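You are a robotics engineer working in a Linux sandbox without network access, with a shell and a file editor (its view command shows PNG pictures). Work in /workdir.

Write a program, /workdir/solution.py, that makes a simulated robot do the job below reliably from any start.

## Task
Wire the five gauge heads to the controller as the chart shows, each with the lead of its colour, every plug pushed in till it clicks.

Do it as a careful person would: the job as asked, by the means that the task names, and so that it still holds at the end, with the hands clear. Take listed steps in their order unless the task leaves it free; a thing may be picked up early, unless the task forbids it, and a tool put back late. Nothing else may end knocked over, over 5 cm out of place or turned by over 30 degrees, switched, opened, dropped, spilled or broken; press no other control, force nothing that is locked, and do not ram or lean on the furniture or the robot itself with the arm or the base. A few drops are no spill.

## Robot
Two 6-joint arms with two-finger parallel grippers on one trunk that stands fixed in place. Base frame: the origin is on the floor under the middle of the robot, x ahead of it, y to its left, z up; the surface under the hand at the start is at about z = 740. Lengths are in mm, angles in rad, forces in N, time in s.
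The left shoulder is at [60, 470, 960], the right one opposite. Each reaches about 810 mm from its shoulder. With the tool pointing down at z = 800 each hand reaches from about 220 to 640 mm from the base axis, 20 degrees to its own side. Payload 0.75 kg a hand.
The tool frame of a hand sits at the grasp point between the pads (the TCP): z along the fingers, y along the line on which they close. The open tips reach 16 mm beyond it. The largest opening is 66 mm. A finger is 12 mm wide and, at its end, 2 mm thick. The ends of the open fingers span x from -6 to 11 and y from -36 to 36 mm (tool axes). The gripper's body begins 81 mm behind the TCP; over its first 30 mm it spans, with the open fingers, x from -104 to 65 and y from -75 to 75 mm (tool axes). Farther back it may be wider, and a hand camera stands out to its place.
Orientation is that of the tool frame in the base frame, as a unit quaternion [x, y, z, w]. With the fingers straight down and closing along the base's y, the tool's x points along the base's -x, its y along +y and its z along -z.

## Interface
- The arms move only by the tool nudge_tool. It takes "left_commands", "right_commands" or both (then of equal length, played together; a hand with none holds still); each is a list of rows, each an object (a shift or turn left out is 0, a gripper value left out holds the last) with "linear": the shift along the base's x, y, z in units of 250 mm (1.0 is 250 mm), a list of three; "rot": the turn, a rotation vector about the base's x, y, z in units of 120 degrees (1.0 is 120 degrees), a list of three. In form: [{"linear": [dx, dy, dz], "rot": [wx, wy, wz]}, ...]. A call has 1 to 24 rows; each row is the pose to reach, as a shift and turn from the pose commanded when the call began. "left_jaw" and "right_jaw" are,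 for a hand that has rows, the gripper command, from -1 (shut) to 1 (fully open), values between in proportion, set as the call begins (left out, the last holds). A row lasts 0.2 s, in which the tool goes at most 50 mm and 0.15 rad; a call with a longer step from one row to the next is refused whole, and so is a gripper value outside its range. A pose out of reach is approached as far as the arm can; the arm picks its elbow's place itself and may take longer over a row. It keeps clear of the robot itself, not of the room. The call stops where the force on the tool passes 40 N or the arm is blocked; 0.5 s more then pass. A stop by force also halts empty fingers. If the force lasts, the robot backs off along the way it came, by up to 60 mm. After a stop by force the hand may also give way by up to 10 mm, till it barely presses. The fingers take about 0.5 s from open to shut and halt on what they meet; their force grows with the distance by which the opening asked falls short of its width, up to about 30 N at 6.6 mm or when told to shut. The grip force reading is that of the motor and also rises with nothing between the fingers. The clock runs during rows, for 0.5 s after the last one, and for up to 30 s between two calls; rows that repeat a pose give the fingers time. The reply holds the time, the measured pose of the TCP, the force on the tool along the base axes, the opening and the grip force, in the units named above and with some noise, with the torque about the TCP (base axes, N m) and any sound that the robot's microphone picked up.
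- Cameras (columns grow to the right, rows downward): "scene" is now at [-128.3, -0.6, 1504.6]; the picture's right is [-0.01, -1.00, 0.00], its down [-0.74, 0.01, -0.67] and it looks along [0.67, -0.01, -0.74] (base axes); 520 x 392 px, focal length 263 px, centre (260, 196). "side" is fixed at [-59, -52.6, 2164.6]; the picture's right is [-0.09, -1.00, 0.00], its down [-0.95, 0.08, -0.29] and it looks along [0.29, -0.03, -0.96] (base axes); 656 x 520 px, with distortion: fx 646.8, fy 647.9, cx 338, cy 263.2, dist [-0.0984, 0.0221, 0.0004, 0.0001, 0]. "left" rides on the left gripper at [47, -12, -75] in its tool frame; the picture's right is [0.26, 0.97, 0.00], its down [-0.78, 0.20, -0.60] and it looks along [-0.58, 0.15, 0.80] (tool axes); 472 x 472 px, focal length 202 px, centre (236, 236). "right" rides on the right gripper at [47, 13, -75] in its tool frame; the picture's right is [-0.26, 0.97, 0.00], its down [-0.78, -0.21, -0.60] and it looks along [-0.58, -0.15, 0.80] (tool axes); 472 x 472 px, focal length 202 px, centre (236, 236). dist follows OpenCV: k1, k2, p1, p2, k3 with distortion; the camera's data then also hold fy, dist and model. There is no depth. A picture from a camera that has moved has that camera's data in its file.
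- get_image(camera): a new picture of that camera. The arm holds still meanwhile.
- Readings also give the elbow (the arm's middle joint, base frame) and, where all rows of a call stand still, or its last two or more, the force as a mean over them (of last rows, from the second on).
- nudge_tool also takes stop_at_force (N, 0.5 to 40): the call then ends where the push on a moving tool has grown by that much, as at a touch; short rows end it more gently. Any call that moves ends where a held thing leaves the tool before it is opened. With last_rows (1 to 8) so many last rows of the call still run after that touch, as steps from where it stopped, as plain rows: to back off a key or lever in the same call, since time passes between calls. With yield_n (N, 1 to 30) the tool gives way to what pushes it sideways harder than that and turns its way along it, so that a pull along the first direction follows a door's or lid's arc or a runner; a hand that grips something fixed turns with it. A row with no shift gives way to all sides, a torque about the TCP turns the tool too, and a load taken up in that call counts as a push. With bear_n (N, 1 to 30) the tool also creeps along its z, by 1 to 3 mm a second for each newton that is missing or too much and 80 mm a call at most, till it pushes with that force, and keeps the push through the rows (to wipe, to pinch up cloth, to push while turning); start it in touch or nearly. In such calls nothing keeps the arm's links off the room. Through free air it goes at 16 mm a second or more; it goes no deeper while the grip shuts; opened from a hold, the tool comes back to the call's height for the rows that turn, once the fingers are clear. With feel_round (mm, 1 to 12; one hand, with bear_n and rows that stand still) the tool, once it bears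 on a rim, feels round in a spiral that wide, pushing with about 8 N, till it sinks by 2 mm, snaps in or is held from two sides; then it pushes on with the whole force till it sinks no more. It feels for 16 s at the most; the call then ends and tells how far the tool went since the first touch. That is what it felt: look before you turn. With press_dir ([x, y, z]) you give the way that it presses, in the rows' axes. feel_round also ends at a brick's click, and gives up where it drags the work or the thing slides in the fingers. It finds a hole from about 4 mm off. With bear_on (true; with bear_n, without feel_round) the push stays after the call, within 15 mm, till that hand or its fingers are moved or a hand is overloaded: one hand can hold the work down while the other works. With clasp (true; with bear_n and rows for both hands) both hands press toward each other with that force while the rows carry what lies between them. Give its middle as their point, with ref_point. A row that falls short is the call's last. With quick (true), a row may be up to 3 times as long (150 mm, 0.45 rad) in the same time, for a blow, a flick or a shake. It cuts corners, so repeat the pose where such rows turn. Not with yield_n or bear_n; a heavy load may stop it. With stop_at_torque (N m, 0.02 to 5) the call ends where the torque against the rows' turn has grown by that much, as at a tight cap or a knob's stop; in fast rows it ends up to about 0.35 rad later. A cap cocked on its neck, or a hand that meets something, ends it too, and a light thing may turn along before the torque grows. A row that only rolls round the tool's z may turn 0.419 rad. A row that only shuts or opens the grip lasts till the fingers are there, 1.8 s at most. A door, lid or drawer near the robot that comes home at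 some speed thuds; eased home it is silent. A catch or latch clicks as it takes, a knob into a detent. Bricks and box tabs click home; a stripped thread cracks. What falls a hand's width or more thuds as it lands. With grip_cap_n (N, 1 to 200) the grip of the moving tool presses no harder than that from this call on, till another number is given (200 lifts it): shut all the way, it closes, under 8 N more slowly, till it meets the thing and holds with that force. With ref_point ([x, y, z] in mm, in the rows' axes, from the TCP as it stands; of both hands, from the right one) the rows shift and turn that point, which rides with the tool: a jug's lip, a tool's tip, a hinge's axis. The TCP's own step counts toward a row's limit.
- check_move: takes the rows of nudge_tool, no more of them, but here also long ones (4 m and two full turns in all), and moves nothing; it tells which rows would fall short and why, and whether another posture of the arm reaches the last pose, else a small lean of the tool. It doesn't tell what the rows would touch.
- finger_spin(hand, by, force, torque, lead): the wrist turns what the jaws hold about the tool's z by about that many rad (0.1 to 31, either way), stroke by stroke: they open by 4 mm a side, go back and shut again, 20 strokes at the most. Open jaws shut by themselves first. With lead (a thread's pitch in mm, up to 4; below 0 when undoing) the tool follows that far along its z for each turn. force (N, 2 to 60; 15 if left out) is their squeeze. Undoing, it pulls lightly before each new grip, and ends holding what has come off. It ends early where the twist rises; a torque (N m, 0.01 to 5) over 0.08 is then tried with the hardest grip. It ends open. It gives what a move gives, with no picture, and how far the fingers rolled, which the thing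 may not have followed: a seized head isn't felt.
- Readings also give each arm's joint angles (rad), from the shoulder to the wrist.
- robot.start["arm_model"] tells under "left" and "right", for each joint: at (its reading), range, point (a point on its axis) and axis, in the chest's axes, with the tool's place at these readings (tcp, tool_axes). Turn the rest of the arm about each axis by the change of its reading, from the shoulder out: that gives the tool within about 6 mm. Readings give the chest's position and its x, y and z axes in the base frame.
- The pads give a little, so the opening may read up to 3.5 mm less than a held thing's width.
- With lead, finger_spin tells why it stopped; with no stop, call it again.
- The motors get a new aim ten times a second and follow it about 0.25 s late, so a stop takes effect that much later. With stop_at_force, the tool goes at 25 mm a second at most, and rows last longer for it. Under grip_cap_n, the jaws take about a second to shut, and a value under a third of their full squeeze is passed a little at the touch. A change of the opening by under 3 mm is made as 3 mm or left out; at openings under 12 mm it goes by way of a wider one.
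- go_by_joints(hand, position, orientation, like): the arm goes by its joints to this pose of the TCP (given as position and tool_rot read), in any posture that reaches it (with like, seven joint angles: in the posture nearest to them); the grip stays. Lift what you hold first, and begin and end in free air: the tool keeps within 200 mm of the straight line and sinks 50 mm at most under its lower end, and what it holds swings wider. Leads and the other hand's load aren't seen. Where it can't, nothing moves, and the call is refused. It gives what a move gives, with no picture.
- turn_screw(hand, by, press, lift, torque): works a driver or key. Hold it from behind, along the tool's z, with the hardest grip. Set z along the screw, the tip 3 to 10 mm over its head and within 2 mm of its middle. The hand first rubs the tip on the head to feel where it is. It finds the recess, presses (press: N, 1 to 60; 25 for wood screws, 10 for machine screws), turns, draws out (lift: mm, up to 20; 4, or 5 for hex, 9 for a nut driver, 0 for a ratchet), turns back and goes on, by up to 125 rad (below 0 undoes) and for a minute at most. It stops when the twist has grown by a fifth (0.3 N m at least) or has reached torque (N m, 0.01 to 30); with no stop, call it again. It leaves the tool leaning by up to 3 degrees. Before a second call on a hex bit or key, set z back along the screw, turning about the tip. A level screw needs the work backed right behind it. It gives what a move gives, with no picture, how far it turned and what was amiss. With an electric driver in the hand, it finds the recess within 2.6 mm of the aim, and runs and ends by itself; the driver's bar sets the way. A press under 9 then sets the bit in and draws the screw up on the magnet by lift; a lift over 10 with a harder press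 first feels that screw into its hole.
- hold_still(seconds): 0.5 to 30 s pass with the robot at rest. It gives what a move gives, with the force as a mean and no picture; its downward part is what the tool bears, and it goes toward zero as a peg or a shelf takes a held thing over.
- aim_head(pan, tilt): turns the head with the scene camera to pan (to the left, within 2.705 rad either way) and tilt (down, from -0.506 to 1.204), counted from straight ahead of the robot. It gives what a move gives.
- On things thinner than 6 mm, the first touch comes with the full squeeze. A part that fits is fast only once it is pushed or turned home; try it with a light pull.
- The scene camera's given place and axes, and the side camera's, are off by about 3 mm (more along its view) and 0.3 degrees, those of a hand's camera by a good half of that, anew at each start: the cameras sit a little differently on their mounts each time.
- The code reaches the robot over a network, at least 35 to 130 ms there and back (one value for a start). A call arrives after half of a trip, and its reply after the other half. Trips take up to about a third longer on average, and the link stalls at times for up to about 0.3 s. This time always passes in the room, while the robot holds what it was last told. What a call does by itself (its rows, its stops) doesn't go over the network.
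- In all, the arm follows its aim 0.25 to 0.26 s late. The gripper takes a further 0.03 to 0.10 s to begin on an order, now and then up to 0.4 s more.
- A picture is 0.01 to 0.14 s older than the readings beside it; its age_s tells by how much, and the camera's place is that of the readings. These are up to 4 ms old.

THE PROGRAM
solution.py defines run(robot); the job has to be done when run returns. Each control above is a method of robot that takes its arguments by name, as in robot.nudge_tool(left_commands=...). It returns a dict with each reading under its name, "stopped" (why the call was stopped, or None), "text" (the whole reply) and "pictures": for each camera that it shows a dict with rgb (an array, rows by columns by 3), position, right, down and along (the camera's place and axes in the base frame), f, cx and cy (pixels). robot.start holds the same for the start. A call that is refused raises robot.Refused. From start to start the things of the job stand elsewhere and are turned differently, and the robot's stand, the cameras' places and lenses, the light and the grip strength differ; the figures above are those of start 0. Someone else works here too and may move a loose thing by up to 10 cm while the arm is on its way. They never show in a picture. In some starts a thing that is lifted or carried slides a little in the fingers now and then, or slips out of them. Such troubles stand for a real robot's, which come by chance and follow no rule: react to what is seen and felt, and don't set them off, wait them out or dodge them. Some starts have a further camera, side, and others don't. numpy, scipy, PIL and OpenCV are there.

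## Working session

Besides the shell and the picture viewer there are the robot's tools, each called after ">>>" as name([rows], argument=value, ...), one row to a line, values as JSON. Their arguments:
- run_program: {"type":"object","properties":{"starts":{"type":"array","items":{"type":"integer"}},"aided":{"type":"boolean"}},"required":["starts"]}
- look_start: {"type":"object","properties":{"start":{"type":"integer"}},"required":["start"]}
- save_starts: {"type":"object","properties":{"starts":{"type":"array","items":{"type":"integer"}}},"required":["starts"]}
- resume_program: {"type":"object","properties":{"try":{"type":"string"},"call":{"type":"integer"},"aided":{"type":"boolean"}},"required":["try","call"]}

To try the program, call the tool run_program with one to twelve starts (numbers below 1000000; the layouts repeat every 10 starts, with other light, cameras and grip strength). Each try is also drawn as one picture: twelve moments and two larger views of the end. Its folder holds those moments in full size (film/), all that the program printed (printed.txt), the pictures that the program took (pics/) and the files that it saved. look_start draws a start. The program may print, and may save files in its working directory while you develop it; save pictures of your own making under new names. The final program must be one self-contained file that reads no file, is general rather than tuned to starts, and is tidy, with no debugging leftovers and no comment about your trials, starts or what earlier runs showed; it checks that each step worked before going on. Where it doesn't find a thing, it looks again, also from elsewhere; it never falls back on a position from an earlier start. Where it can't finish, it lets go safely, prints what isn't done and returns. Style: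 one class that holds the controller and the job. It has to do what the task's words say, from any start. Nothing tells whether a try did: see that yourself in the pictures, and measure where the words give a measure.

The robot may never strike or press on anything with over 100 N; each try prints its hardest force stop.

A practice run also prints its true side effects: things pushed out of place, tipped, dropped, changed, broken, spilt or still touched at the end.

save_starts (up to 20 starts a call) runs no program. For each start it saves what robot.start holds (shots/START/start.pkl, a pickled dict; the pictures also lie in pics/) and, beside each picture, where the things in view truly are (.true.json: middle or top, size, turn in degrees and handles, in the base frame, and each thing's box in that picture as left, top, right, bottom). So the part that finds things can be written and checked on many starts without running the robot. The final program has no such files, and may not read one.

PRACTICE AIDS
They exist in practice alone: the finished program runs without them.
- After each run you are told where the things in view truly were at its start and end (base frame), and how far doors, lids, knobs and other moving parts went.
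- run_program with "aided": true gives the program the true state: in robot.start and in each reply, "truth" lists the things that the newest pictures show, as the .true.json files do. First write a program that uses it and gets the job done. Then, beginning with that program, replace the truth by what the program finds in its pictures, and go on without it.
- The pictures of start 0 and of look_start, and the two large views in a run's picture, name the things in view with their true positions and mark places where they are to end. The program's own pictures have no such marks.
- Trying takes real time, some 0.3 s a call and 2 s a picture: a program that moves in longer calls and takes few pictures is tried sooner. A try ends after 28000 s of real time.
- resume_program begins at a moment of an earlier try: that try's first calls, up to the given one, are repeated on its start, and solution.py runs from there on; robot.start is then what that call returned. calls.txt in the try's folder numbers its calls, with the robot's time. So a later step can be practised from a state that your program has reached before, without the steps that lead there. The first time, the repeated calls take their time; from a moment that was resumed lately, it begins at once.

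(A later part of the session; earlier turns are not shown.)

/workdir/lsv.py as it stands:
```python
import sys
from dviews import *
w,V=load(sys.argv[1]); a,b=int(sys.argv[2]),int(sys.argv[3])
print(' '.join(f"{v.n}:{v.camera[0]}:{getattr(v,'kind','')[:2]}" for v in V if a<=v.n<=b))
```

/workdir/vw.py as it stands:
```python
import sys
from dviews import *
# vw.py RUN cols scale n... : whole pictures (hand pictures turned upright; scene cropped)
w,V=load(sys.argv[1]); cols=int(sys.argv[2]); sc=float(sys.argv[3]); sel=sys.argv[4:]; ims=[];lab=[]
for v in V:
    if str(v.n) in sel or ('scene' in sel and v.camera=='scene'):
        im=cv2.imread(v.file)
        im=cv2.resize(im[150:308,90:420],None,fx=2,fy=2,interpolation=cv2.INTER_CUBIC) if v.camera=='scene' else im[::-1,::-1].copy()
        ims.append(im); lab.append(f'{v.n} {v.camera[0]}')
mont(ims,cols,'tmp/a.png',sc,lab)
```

View /workdir/tmp/a.png

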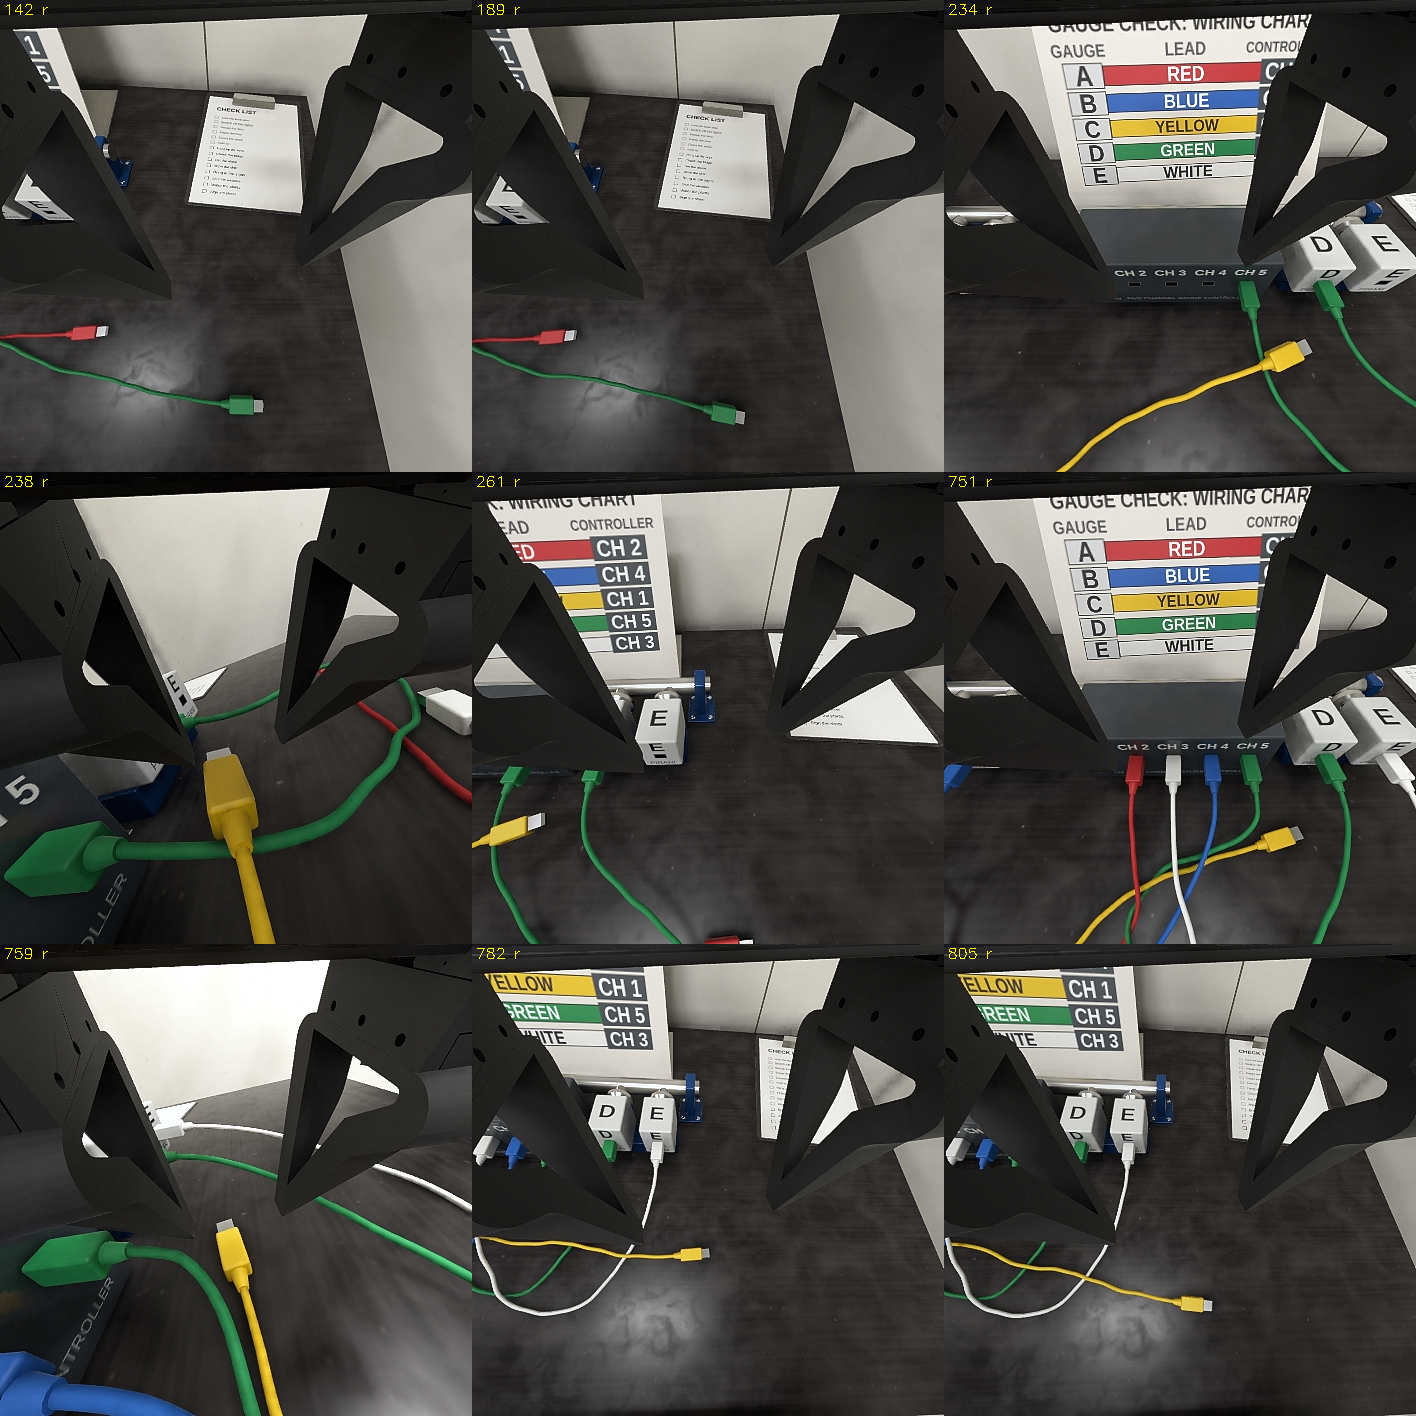

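```bash
cd /workdir; show(){ awk -v a=$2 -v b=$3 '{n=substr($1,2)+0; if(n>=a&&n<=b)print}' runs/014_start$1/log.txt | grep -v -e survey -e "\] rig [lr]" | sed -E 's/ t[0-9]+ r[0-9]+\]/]/; s/array//g' | cut -c1-${4:-200}; echo; }; show 118 400 440; show 119 412 434; show 113 181 195; show 110 560 579; show 111 498 508; show 114 160 215; show 115 410 450 
```

```text
[403]   option D [ 348. -461.  747.] -87 roll 0 right direct tilt 28 lean 0 along 4 high 0 flip 0 cost 0.8
[403]   option D [ 348. -461.  747.] -87 roll 0 right move tilt 10 lean 0 along 4 high 0 flip 0 cost 0.8
[403] PLAN green D (348,-461,-87 r0) right direct tilt 28 lean 0 along 4 high 0 flip 0 cost 0.8
[407] close True q1.00 [ 349.6 -457.5  749.1] [-85.1   3.1 -90.6] truth [(([ 346.6, -460.8,  748. ]), -57.0, 90, [740.0, 756.0])]
[408]   option D [ 350. -458.  747.] -85 roll 89 right move tilt 10 lean 0 along 4 high 0 flip 0 cost 9.7
[408]   place [ 400. -600.  747.] [-90.   0.   0.] cost 1.4 0.1s
[408] PLAN green D (350,-458,-85 r89) right move tilt 10 lean 0 along 4 high 0 flip 0 cost 9.7
[412] close True q0.98 [ 349.4 -458.4  748.4] [-84.9   0.9  90.4] truth [(([ 346.6, -460.8,  748. ]), -57.0, 90, [740.0, 756.0])]
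[417] grip right 0 -> 12.9 at [ 348.  -457.5  758.9] F [1.6, 1.1, 6.0]
[418]   place None cost inf 2.8s
[418] TRAVEL FAILED right [ 341.5 -459.1  831. ] [ 88.    8.3 139.5] None
[419] grip right 30 -> 29.7 at [ 349.6 -460.2  840.6] F [3.0, 0.7, 0.6]
[419] LAID green [ 349.4 -458.4  747. ] [-84.9   0.    0. ]
[423]   option D [ 359. -479.  747.] -73 roll 0 right direct tilt 28 lean 0 along 4 high 0 flip 0 cost 1.1
[423]   option D [ 359. -479.  747.] -73 roll 0 right move tilt 10 lean 0 along 4 high 0 flip 0 cost 1.1
[423] PLAN green D (359,-479,-73 r0) right direct tilt 28 lean 0 along 4 high 0 flip 0 cost 1.1
[427] close True q0.99 [ 359.5 -477.3  747.3] [-73.4  -0.3   1.6] truth [(([ 358.3, -478.5,  747. ]), -74.0, 90, [740.0, 754.0])]
[430] grip right 0 -> 14.9 at [ 360.2 -473.2  760. ] F [-5.1, -0.3, 7.7]
[433] held q0.82 tip [ 3.   0.3 -0.3] tilt 27.1 yaxis [ 0.02  1.   -0.  ] w 14.9
[437] held q0.91 tip [ 3.6  0.  -0.7] tilt 27.3 yaxis [ 0.02  1.   -0.01] w 14.9
[440] rig NOT seen right
[440] held q0.94 tip [ 3.8 -0.1 -0.8] tilt 27.8 yaxis [ 0.02  1.   -0.01] w 14.9

[419]   option E [ 283. -127.  747.] -85 roll 0 right direct tilt 28 lean 0 along 4 high 0 flip 0 cost 1.0
[419]   option CH3 [226. 418. 747.] 95 roll 0 left direct tilt 28 lean 21 along 4 high 0 flip 0 cost 7.0
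[419]   option E [ 283. -127.  747.] -85 roll 0 left move tilt 28 lean 0 along 4 high 0 flip 0 cost 1.9
[419]   option CH3 [226. 418. 747.] 95 roll 0 left move tilt 10 lean 14 along 4 high 0 flip 0 cost 3.9
[419]   option E [ 283. -127.  747.] -85 roll 0 right move tilt 10 lean 0 along 4 high 0 flip 0 cost 1.0
[419] PLAN white E (283,-127,-85 r0) right direct tilt 28 lean 0 along 4 high 0 flip 0 cost 1.0
[423] close True q1.00 [ 284.8 -126.9  747.4] [-84.2  -0.5   0.7] truth [(([ 287.7, -127.4,  747. ]), -84.0, 90, [740.0, 754.0])]
[426] grip right 0 -> 14.9 at [ 285.1 -122.   759.1] F [-0.8, -0.4, 5.2]
[429] held q0.87 tip [ 7.9 -0.3  5. ] tilt 6.8 yaxis [0.   1.   0.04] w 14.9
[429]   place [ 340.  -138.5  747. ] [-78.4   0.    0. ] cost 0.4 0.2s
[433] grip right 30 -> 29.9 at [ 339.  -142.4  769.5] F [-0.6, -1.3, 0.6]
[433] LAID white [ 340.  -138.5  747. ] [-78.4   0.    0. ]

[181]   option CH1 [ 416. -438.  747.] -94 roll 0 right direct tilt 35 lean 0 along 4 high 0 flip 0 cost 0.1
[181]   option C [457. 108. 747.] 86 roll 0 left direct tilt 21 lean -14 along 4 high 0 flip 0 cost 5.6
[181]   option C [457. 108. 747.] 86 roll 0 left move tilt 0 lean -7 along 4 high 0 flip 0 cost 2.5
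[181]   option CH1 [ 416. -438.  747.] -94 roll 0 right move tilt 10 lean 0 along 4 high 0 flip 0 cost 0.1
[181]   option C [457. 108. 747.] 86 roll 0 right move tilt 35 lean -21 along 4 high 0 flip 0 cost 8.1
[181] PLAN yellow C (457,108,86 r0) left direct tilt 21 lean -14 along 4 high 0 flip 0 cost 5.6
[185] close True q0.99 [456.1 109.2 749.1] [85.9 -0.4  0.5] truth [(([455.8, 109.4, 747. ]), 86.0, 90, [740.0, 754.0])]
[188] grip left 0 -> 14.8 at [453.5 106.3 761.9] F [-1.9, 0.9, 5.3]
[191] held q0.93 tip [ 2.2  0.1 -2.8] tilt 14.6 yaxis [0.   1.   0.02] w 14.8
[191]   place [340. 380. 747.] [90.  0.  0.] cost 1.5 0.2s
[195] grip left 30 -> 29.8 at [340.2 377.9 762.2] F [-6.4, 4.2, 5.4]
[195] LAID yellow [340. 380. 747.] [90.  0.  0.]

[562] close True q0.94 [227.7 128.7 747.6] [93.6 -0.2  1.2] truth [(([224.1, 129.4, 747. ]), 93.0, 90, [740.0, 754.0])]
[568] grip left 0 -> 16.5 at [236.1 121.7 764.6] F [-3.2, 8.5, 6.4]
[571] held q0.84 tip [-0.5  0.6  4.1] tilt 28.5 yaxis [-0.02  0.99  0.11] w 15.6
[575] rig NOT seen left
[575] held q0.97 tip [-0.5  0.1  4.5] tilt 26.5 yaxis [-0.02  0.98  0.19] w 15.6
[575]   place [280. 140. 747.] [88.  0.  0.] cost 0.4 0.2s
[579] grip left 30 -> 30.6 at [283.4 132.2 767.5] F [-8.8, 14.8, 6.6]
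[579] LAID blue [280. 140. 747.] [88.  0.  0.]

[498]   option CH4 [ 324. -444.  747.] -72 roll 0 right direct tilt 35 lean 0 along 4 high 0 flip 0 cost 0.0
[498]   option B [279.  98. 747.] 97 roll 0 left direct tilt 35 lean 0 along 4 high 3 flip 0 cost 7.6
[498]   option B [279.  98. 747.] 97 roll 0 left move tilt 10 lean 0 along 4 high 3 flip 0 cost 7.6
[498]   option CH4 [ 324. -444.  747.] -72 roll 0 right move tilt 10 lean 0 along 4 high 0 flip 0 cost 0.0
[498]   place [ 280. -460.  747.] [-89.9   0.    0. ] cost 0.9 0.2s
[498]   option B [279.  98. 747.] 97 roll 0 right move tilt 21 lean 0 along 4 high 3 flip 0 cost 8.2
[498] PLAN blue B (279,98,97 r0) left direct tilt 35 lean 0 along 4 high 3 flip 0 cost 7.6
[502] close True q0.73 [279.2  97.7 747.3] [96.3 -2.6  1.2] truth [(([279.3,  97.4, 747. ]), 97.0, 90, [740.0, 754.0])]
[507] STOP stopped in row 2 (left hand): the force on the tool passed its limit at 40 N (the readings [([281.,  90., 773.]), ([ 376., -409.,  978.])]
[508] GO FAILED left [279.7  92.3 762.5] [-83.7  35.  180. ]

[160] close True q0.94 [443.7 -70.3 747.6] [90.1  0.   0.5] truth [(([442. , -76.6, 747. ]), 89.0, 90, [740.0, 754.0])]
[164] grip right 0 -> 15.1 at [440.  -74.5 762. ] F [2.3, 0.9, 3.7]
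[167] held q0.80 tip [1.8 0.5 1.8] tilt 34.2 yaxis [-0.01  1.   -0.05] w 15.1
[172] held q0.92 tip [ 4.5 -0.2  0.5] tilt 35.2 yaxis [ 0.01  1.   -0.06] w 15.1
[175] held q0.85 tip [ 4.6 -0.1  0.4] tilt 35.6 yaxis [ 0.01  1.   -0.06] w 14.9
[186] MISSED [0.  0.5] -7.9 -5.4 | -2.7(1.8,1.2) -2.6(2.4,0.0) -2.7(2.5,-0.3) -2.7(2.7,-0.4) -2.8(2.7,-0.4)
[190] held q0.90 tip [4.  0.  0.6] tilt 34.9 yaxis [ 0.01  1.   -0.05] w 14.9
[193] held q0.76 tip [ 4.3 -0.1  0.4] tilt 35.1 yaxis [ 0.01  1.   -0.06] w 14.9
[213] CLICKED [0.  0.5] -6.0 -5.1 | -1.4(0.5,0.3) -0.1(0.4,0.4) 1.0(0.4,0.6) 1.8 2.1 4.2 4.8 5.8 6.3 6.6 10.4! 10.7 10.5
[214] grip right 27 -> 26.8 at [ 499.  -137.4  808.2] F [-3.3, -3.1, -1.3]

[411] held q0.82 tip [-3.1  0.8 -0.1] tilt 32.3 yaxis [ 0.02  1.   -0.03] w 14.9
[415] held q0.94 tip [-1.8  0.5 -0.7] tilt 32.4 yaxis [ 0.01  1.   -0.04] w 14.9
[418] held q1.00 tip [ 0.5  0.  -2.1] tilt 34.5 yaxis [ 0.01  1.   -0.01] w 14.9
[429] MISSED [0.  0.5] -7.8 -6.0 | -3.3(1.7,-0.5) -3.5(2.9,-1.2) -3.4(3.3,-1.5) -3.5(3.3,-1.6) -3.6(3.4,-1.5)
[433] held q0.81 tip [-1.1  0.4 -1.2] tilt 33.0 yaxis [ 0.01  1.   -0.02] w 14.9
[437] held q0.89 tip [-0.2  0.1 -1.7] tilt 33.2 yaxis [ 0.01  1.   -0.03] w 14.9
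```

```bash
cd /workdir; python vw.py 014_start118 2 1 scene
```

```text
(no output)
```

View /workdir/tmp/a.png

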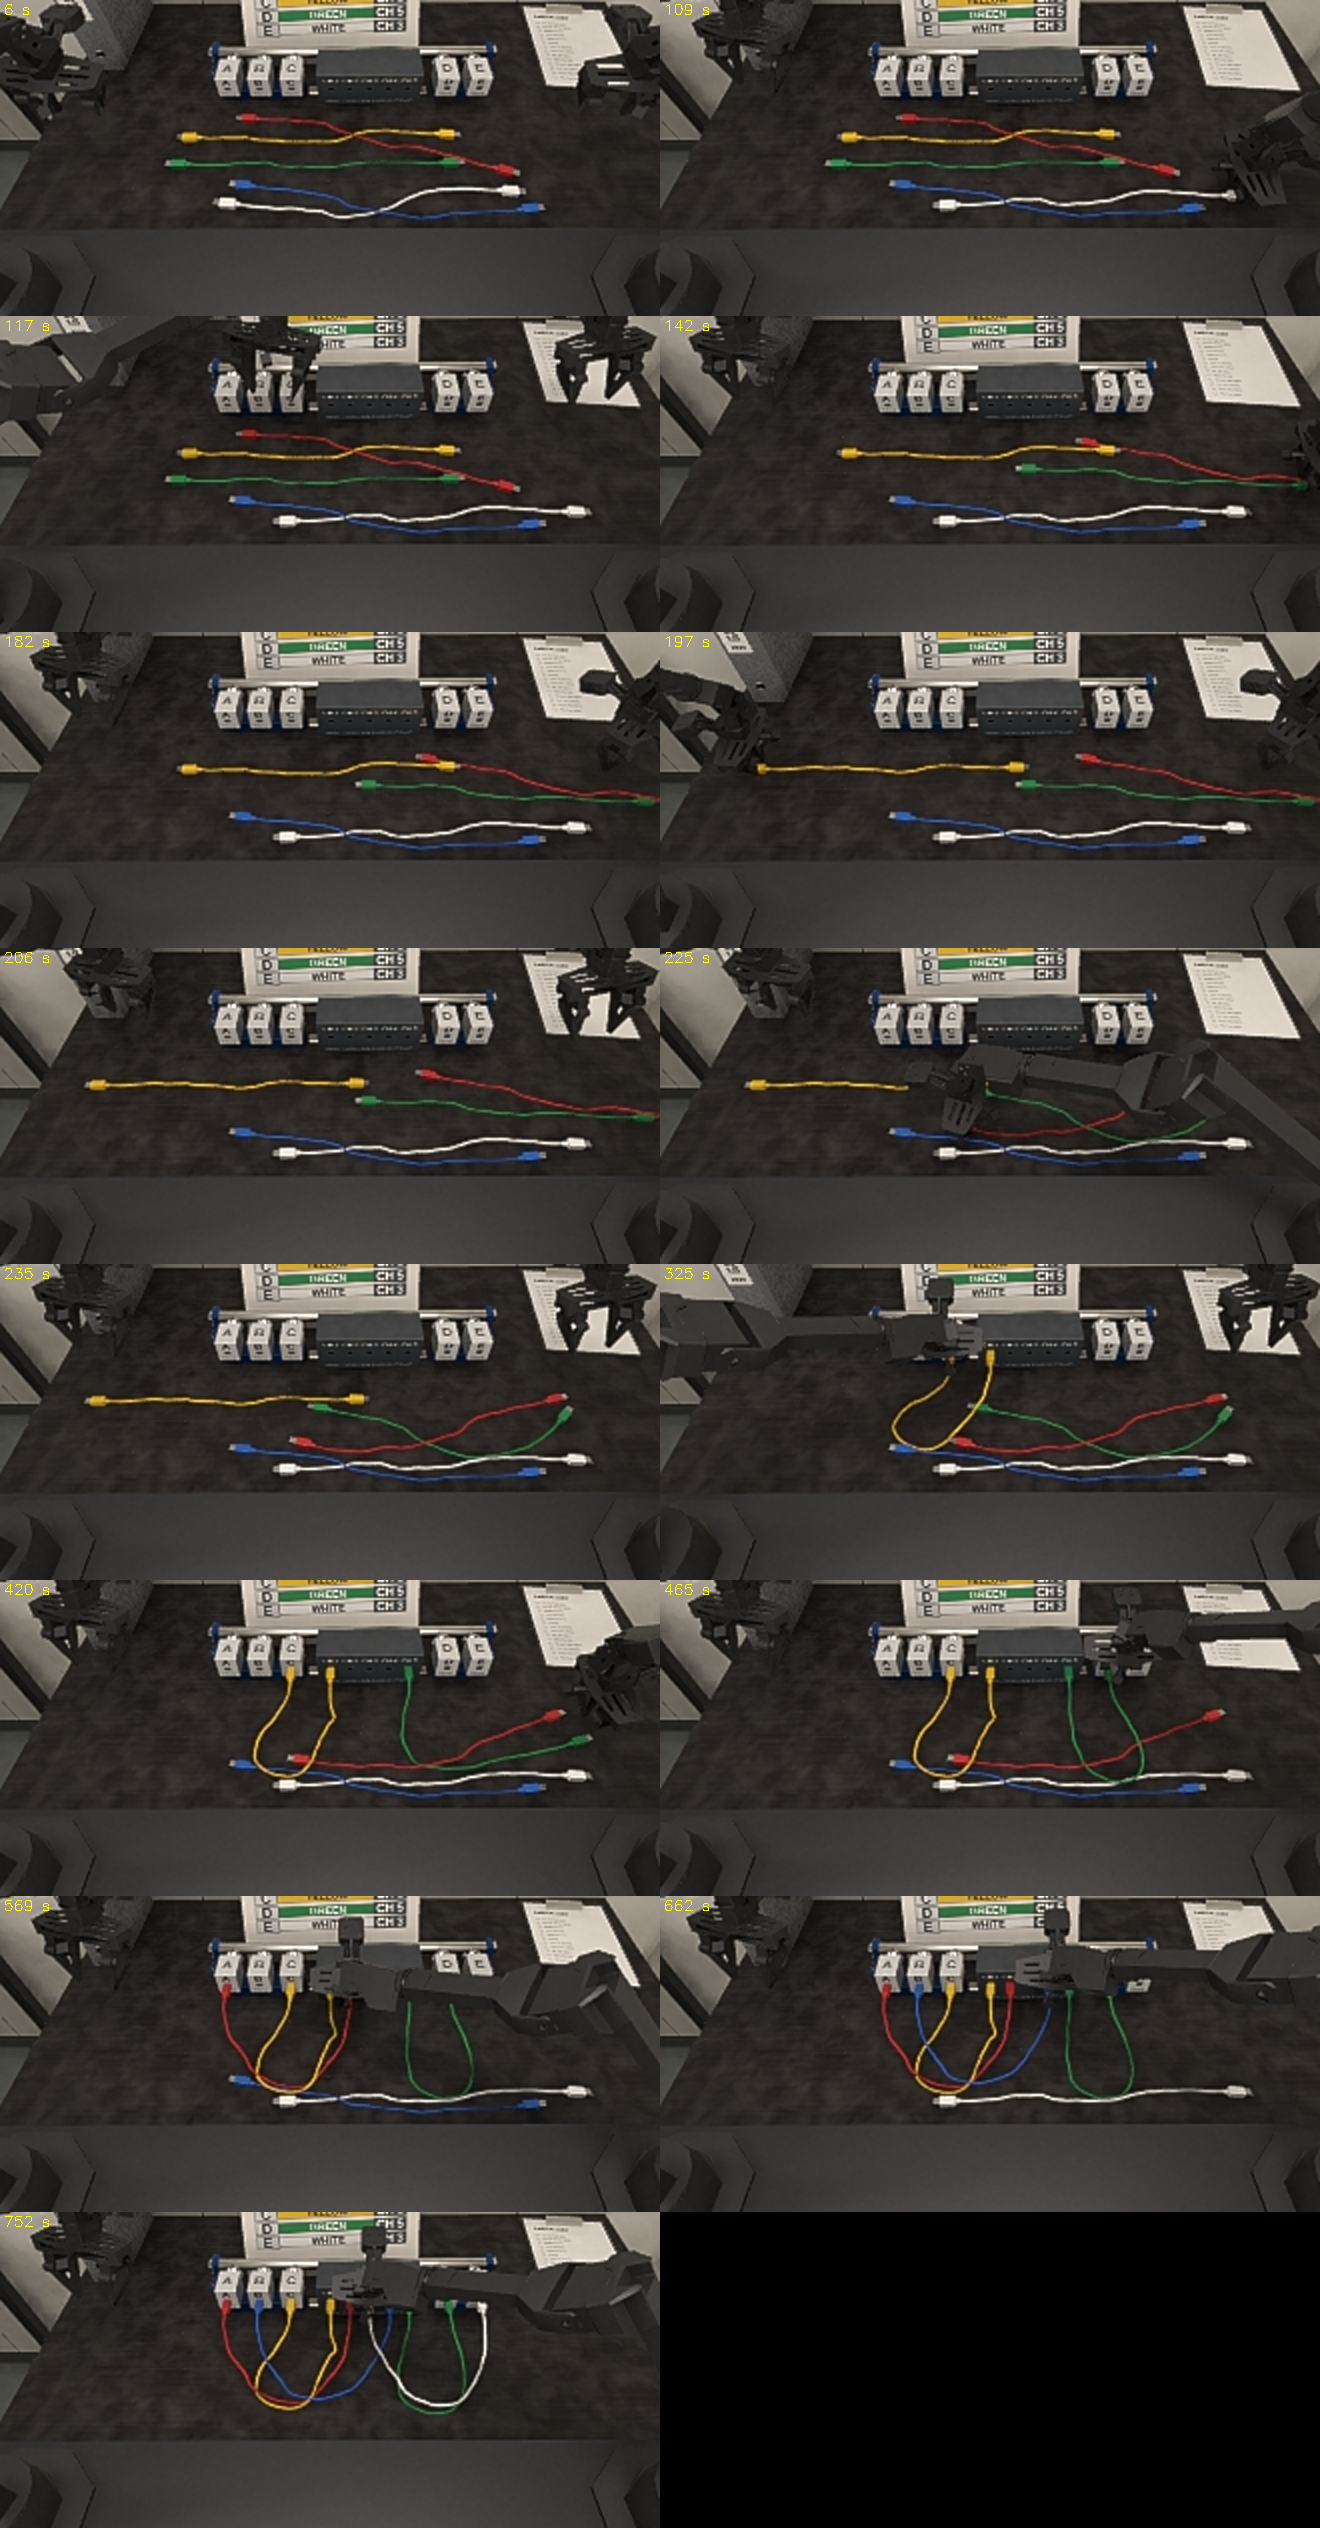

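```bash
cd /workdir; show(){ awk -v a=$2 -v b=$3 '{n=substr($1,2)+0; if(n>=a&&n<=b)print}' runs/014_start$1/log.txt | grep -v -e survey -e "\] rig [lr]" -e option -e STOP | sed -E 's/ t[0-9]+ r[0-9]+\]/]/; s/array//g' | cut -c1-${4:-220}; echo; }; show 111 455 494; show 116 610 646; show 117 800 850; for s in 110 111 112 113 114 115 116 117 118 119; do echo $s $(grep -c CLICKED runs/014_start$s/log.txt) $(grep INSPECT runs/014_start$s/log.txt | awk '{print $7}'); done; python lsv.py 014_start118 118 142;  python lsv.py 014_start112 94 125
```

```text
[460] MISSED [0.  0.5] -4.0(-0.0,-0.2) -3.7(-0.2,-0.2) | -1.1(-0.2,0.4) -0.7(-0.4,0.3) 0.7(-0.4,0.5) 1.2(-0.4,0.4) 4.0 5.2 5.3 5.9 6.2 6.3 6.5 6.4S 6.5 6.6 6.8 6.8S 6.7 6.9 7.1S 6.9
[464] held q0.94 tip [ 3.5 -0.2 -0.3] tilt 36.9 yaxis [-0.02  1.    0.03] w 14.9
[467] held q0.91 tip [ 3.2 -0.1 -0.1] tilt 36.5 yaxis [-0.01  1.    0.01] w 14.9
[487] CLICKED [0.  0.5] -5.5 -5.3 | -1.7(0.1,0.2) -0.7(0.0,0.3) -0.2(0.0,0.2) 1.0(0.0,0.0) 1.8 3.9 5.2 5.4 6.1 6.6 10.0! 10.8 10.6
[488] grip right 27 -> 26.7 at [493.  -20.9 807.3] F [1.3, -0.7, -2.4]
[489] SEATED 6 CH1 C CH5 D A CH2

[613] MISSED [0.  0.5] -5.7 -3.7(-0.4,0.4) | -0.4(-0.1,1.2) 0.7(-0.3,1.0) 1.1(-0.5,1.0) 2.8 3.8 4.3 4.5 4.8 5.4 6.4 6.7 6.8 6.7S 7.1 7.1 7.2 7.0S 7.2 7.3 7.1S 7.0
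[617] rig NOT seen left
[617] held q1.00 tip [2.4 0.2 1.4] tilt 17.6 yaxis [-0.03  1.    0.08] w 14.9
[621] rig NOT seen left
[621] held q0.99 tip [2.5 0.3 1.2] tilt 18.0 yaxis [-0.02  1.    0.07] w 14.9
[644] CLICKED [0.  0.5] -5.3 -4.3(-0.3,0.6) | -0.4(0.0,0.7) 0.5(-0.0,0.3) 1.2(-0.2,0.4) 2.3 3.1 4.7 5.8 6.1 6.9 7.3 7.5 8.6 10.3! 11.4 11.4
[645] grip left 27 -> 27.1 at [494.3 228.5 814.1] F [4.7, -1.7, -0.9]

[805]   place [280. 120. 747.] [90.  0.  0.] cost 0.8 0.2s
[805]   place [ 400. -460.  747.] [-81.4   0.    0. ] cost 4.7 0.2s
[805]   place [280. 120. 747.] [90.  0.  0.] cost 0.8 0.2s
[805] PLAN yellow C (317,91,110 r0) left direct tilt 28 lean 7 along 4 high 0 flip 0 cost 21.1
[809] close True q0.97 [318.1  90.2 746.4] [110.5   2.4  -0.2] truth [(([322.9,  86.6, 748. ]), 110.0, 87, [739.0, 756.0])]
[815] grip left 0 -> 15.0 at [320.9  89.1 760.5] F [-4.9, 5.8, -0.7]
[818] held q0.71 tip [ 4.   0.4 -1.8] tilt 28.4 yaxis [-0.02  1.    0.02] w 15.0
[822] held q0.96 tip [ 5.1  0.5 -1.9] tilt 31.0 yaxis [-0.    1.    0.04] w 15.0
[825] held q0.99 tip [ 5.2  0.6 -2.1] tilt 31.2 yaxis [-0.01  1.    0.03] w 15.0
[845] CLICKED [0.  0.5] -8.6 -6.6 | -2.1(0.7,1.0) -0.1(0.2,0.3) 0.4(-0.4,0.3) 1.5 1.7 4.5 5.5 5.7 6.1 7.2 8.5 10.4! 10.9 10.6
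[846] grip left 27 -> 26.8 at [493.5  64.7 806.4] F [5.1, -7.3, 0.6]

110 10 0.3 0.8 0.7 0.1 0.5 0.3 0.4 0.3 0.5 1.2
111 10 1.4 1.1 0.9 0.8 0.6 0.9 1.0 1.0 0.9 1.4
112 10 0.6 0.9 0.8 0.8 0.6 0.6 1.3 1.3 0.9 0.9
113 10 0.8 0.5 1.1 0.6 0.7 0.9 1.1 0.7 0.7 0.2
114 10 1.0 1.2 0.6 0.7 0.8 0.6 0.1 0.5 0.5 0.6
115 10 1.6 1.0 1.0 0.4 0.7 0.4 0.7 1.4 0.9 0.7
116 10 0.7 1.1 0.8 0.5 0.2 0.2 0.0 -0.3 0.5 0.1
117 10 1.1 1.0 0.5 0.5 0.2 0.1 None None 0.8 0.6 1.1 0.9 1.1 0.6 0.1 0.2 0.3 0.5 1.0 0.5
118 10 0.3 0.4 0.3 0.6 0.8 1.1 1.7 0.8 0.2 0.4
119 10 1.5 0.8 0.6 -0.1 0.1 0.4 0.3 0.5 -0.0 -0.0
121:r:su 125:r:cl 137:r:he 142:s:
94:r:su 98:r:cl 104:r:he 109:s: 113:r:su 116:r:su 119:r:su 120:s: 123:l:su
```

```bash
cd /workdir; python vw.py 014_start118 2 1.2 125 137; cp tmp/a.png tmp/b.png; python vw.py 014_start112 2 1.2 98 104; python -c "
import cv2,numpy as np
cv2.imwrite('tmp/a.png',np.vstack([cv2.imread('tmp/b.png'),cv2.imread('tmp/a.png')]))"; awk '{n=substr($1,2)+0; if(n>=121&&n<=142)print}' runs/014_start118/log.txt | grep -v -e option -e survey | cut -c1-200;  awk '{n=substr($1,2)+0; if(n>=94&&n<=110)print}' runs/014_start112/log.txt | grep -v -e option -e survey | cut -c1-200
```

```text
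[121 t164 r236]   place [280. 160. 747.] [89.9  0.   0. ] cost 14.1 0.9s
[121 t164 r237]   place [ 340. -600.  747.] [-90.   0.   0.] cost 1.6 0.2s
[121 t164 r237] PLAN green D (357,-219,-92 r0) right move tilt 10 lean 0 along 4 high 3 flip 0 cost 5.8
[125 t174 r245] close True q0.80 [ 356.7 -216.7  747.6] [-90.6  -0.   -0.2] truth [(array([ 356. , -219.4,  747. ]), 269.0, 90, [740.0, 754.0])]
[134 t184 r261] grip right 0 -> 14.9 at [ 357.3 -218.9  763.6] F [11.2, 11.3, -1.5]
[137 t186 r268] held q0.66 tip [4.9 0.1 0.1] tilt 13.0 yaxis [0.01 1.   0.03] w 14.9
[137 t186 r269]   place [ 340. -600.  747.] [-90.   0.   0.] cost 1.6 0.2s
[141 t196 r297] grip right 30 -> 30.0 at [ 340.4 -600.7  764.5] F [-5.2, 0.3, 0.6]
[141 t196 r297] LAID green [ 340. -600.  747.] [-90.   0.   0.]
[94 t130 r169] PLAN blue B (206,179,93 r0) left direct tilt 21 lean 21 along 4 high 0 flip 0 cost 10.2
[94 t130 r170] PLAN white CH3 (289,142,90 r0) right direct tilt 35 lean 0 along 4 high 0 flip 0 cost 0.0
[94 t130 r172] PLAN red A (343,141,91 r0) left direct tilt 28 lean 0 along 4 high 0 flip 0 cost 0.0
[94 t130 r174]   place [280. 180. 747.] [90.  0.  0.] cost 8.9 0.2s
[94 t130 r174]   place [ 400. -620.  747.] [-87.   0.   0.] cost 1.4 0.2s
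[94 t130 r174] PLAN green D (370,-288,-84 r0) right move tilt 10 lean 0 along 4 high 0 flip 0 cost 0.0
[98 t142 r186] close True q0.99 [ 369.8 -290.7  747. ] [-84.7  -0.7   0.3] truth [(array([ 369.7, -290.4,  747. ]), -84.0, 90, [740.0, 754.0])]
[101 t146 r190] grip right 0 -> 14.9 at [ 370.5 -292.5  760. ] F [0.4, 1.9, 4.6]
[104 t148 r197] held q0.96 tip [ 4.2 -0.5 -3.1] tilt 7.3 yaxis [-0.01  1.   -0.03] w 14.9
[104 t148 r197]   place [ 400. -620.  747.] [-87.   0.   0.] cost 1.4 0.2s
[108 t156 r216] grip right 30 -> 30.0 at [ 399.4 -620.8  760.9] F [2.4, -0.8, 5.8]
[108 t156 r216] LAID green [ 400. -620.  747.] [-87.   0.   0.]
```

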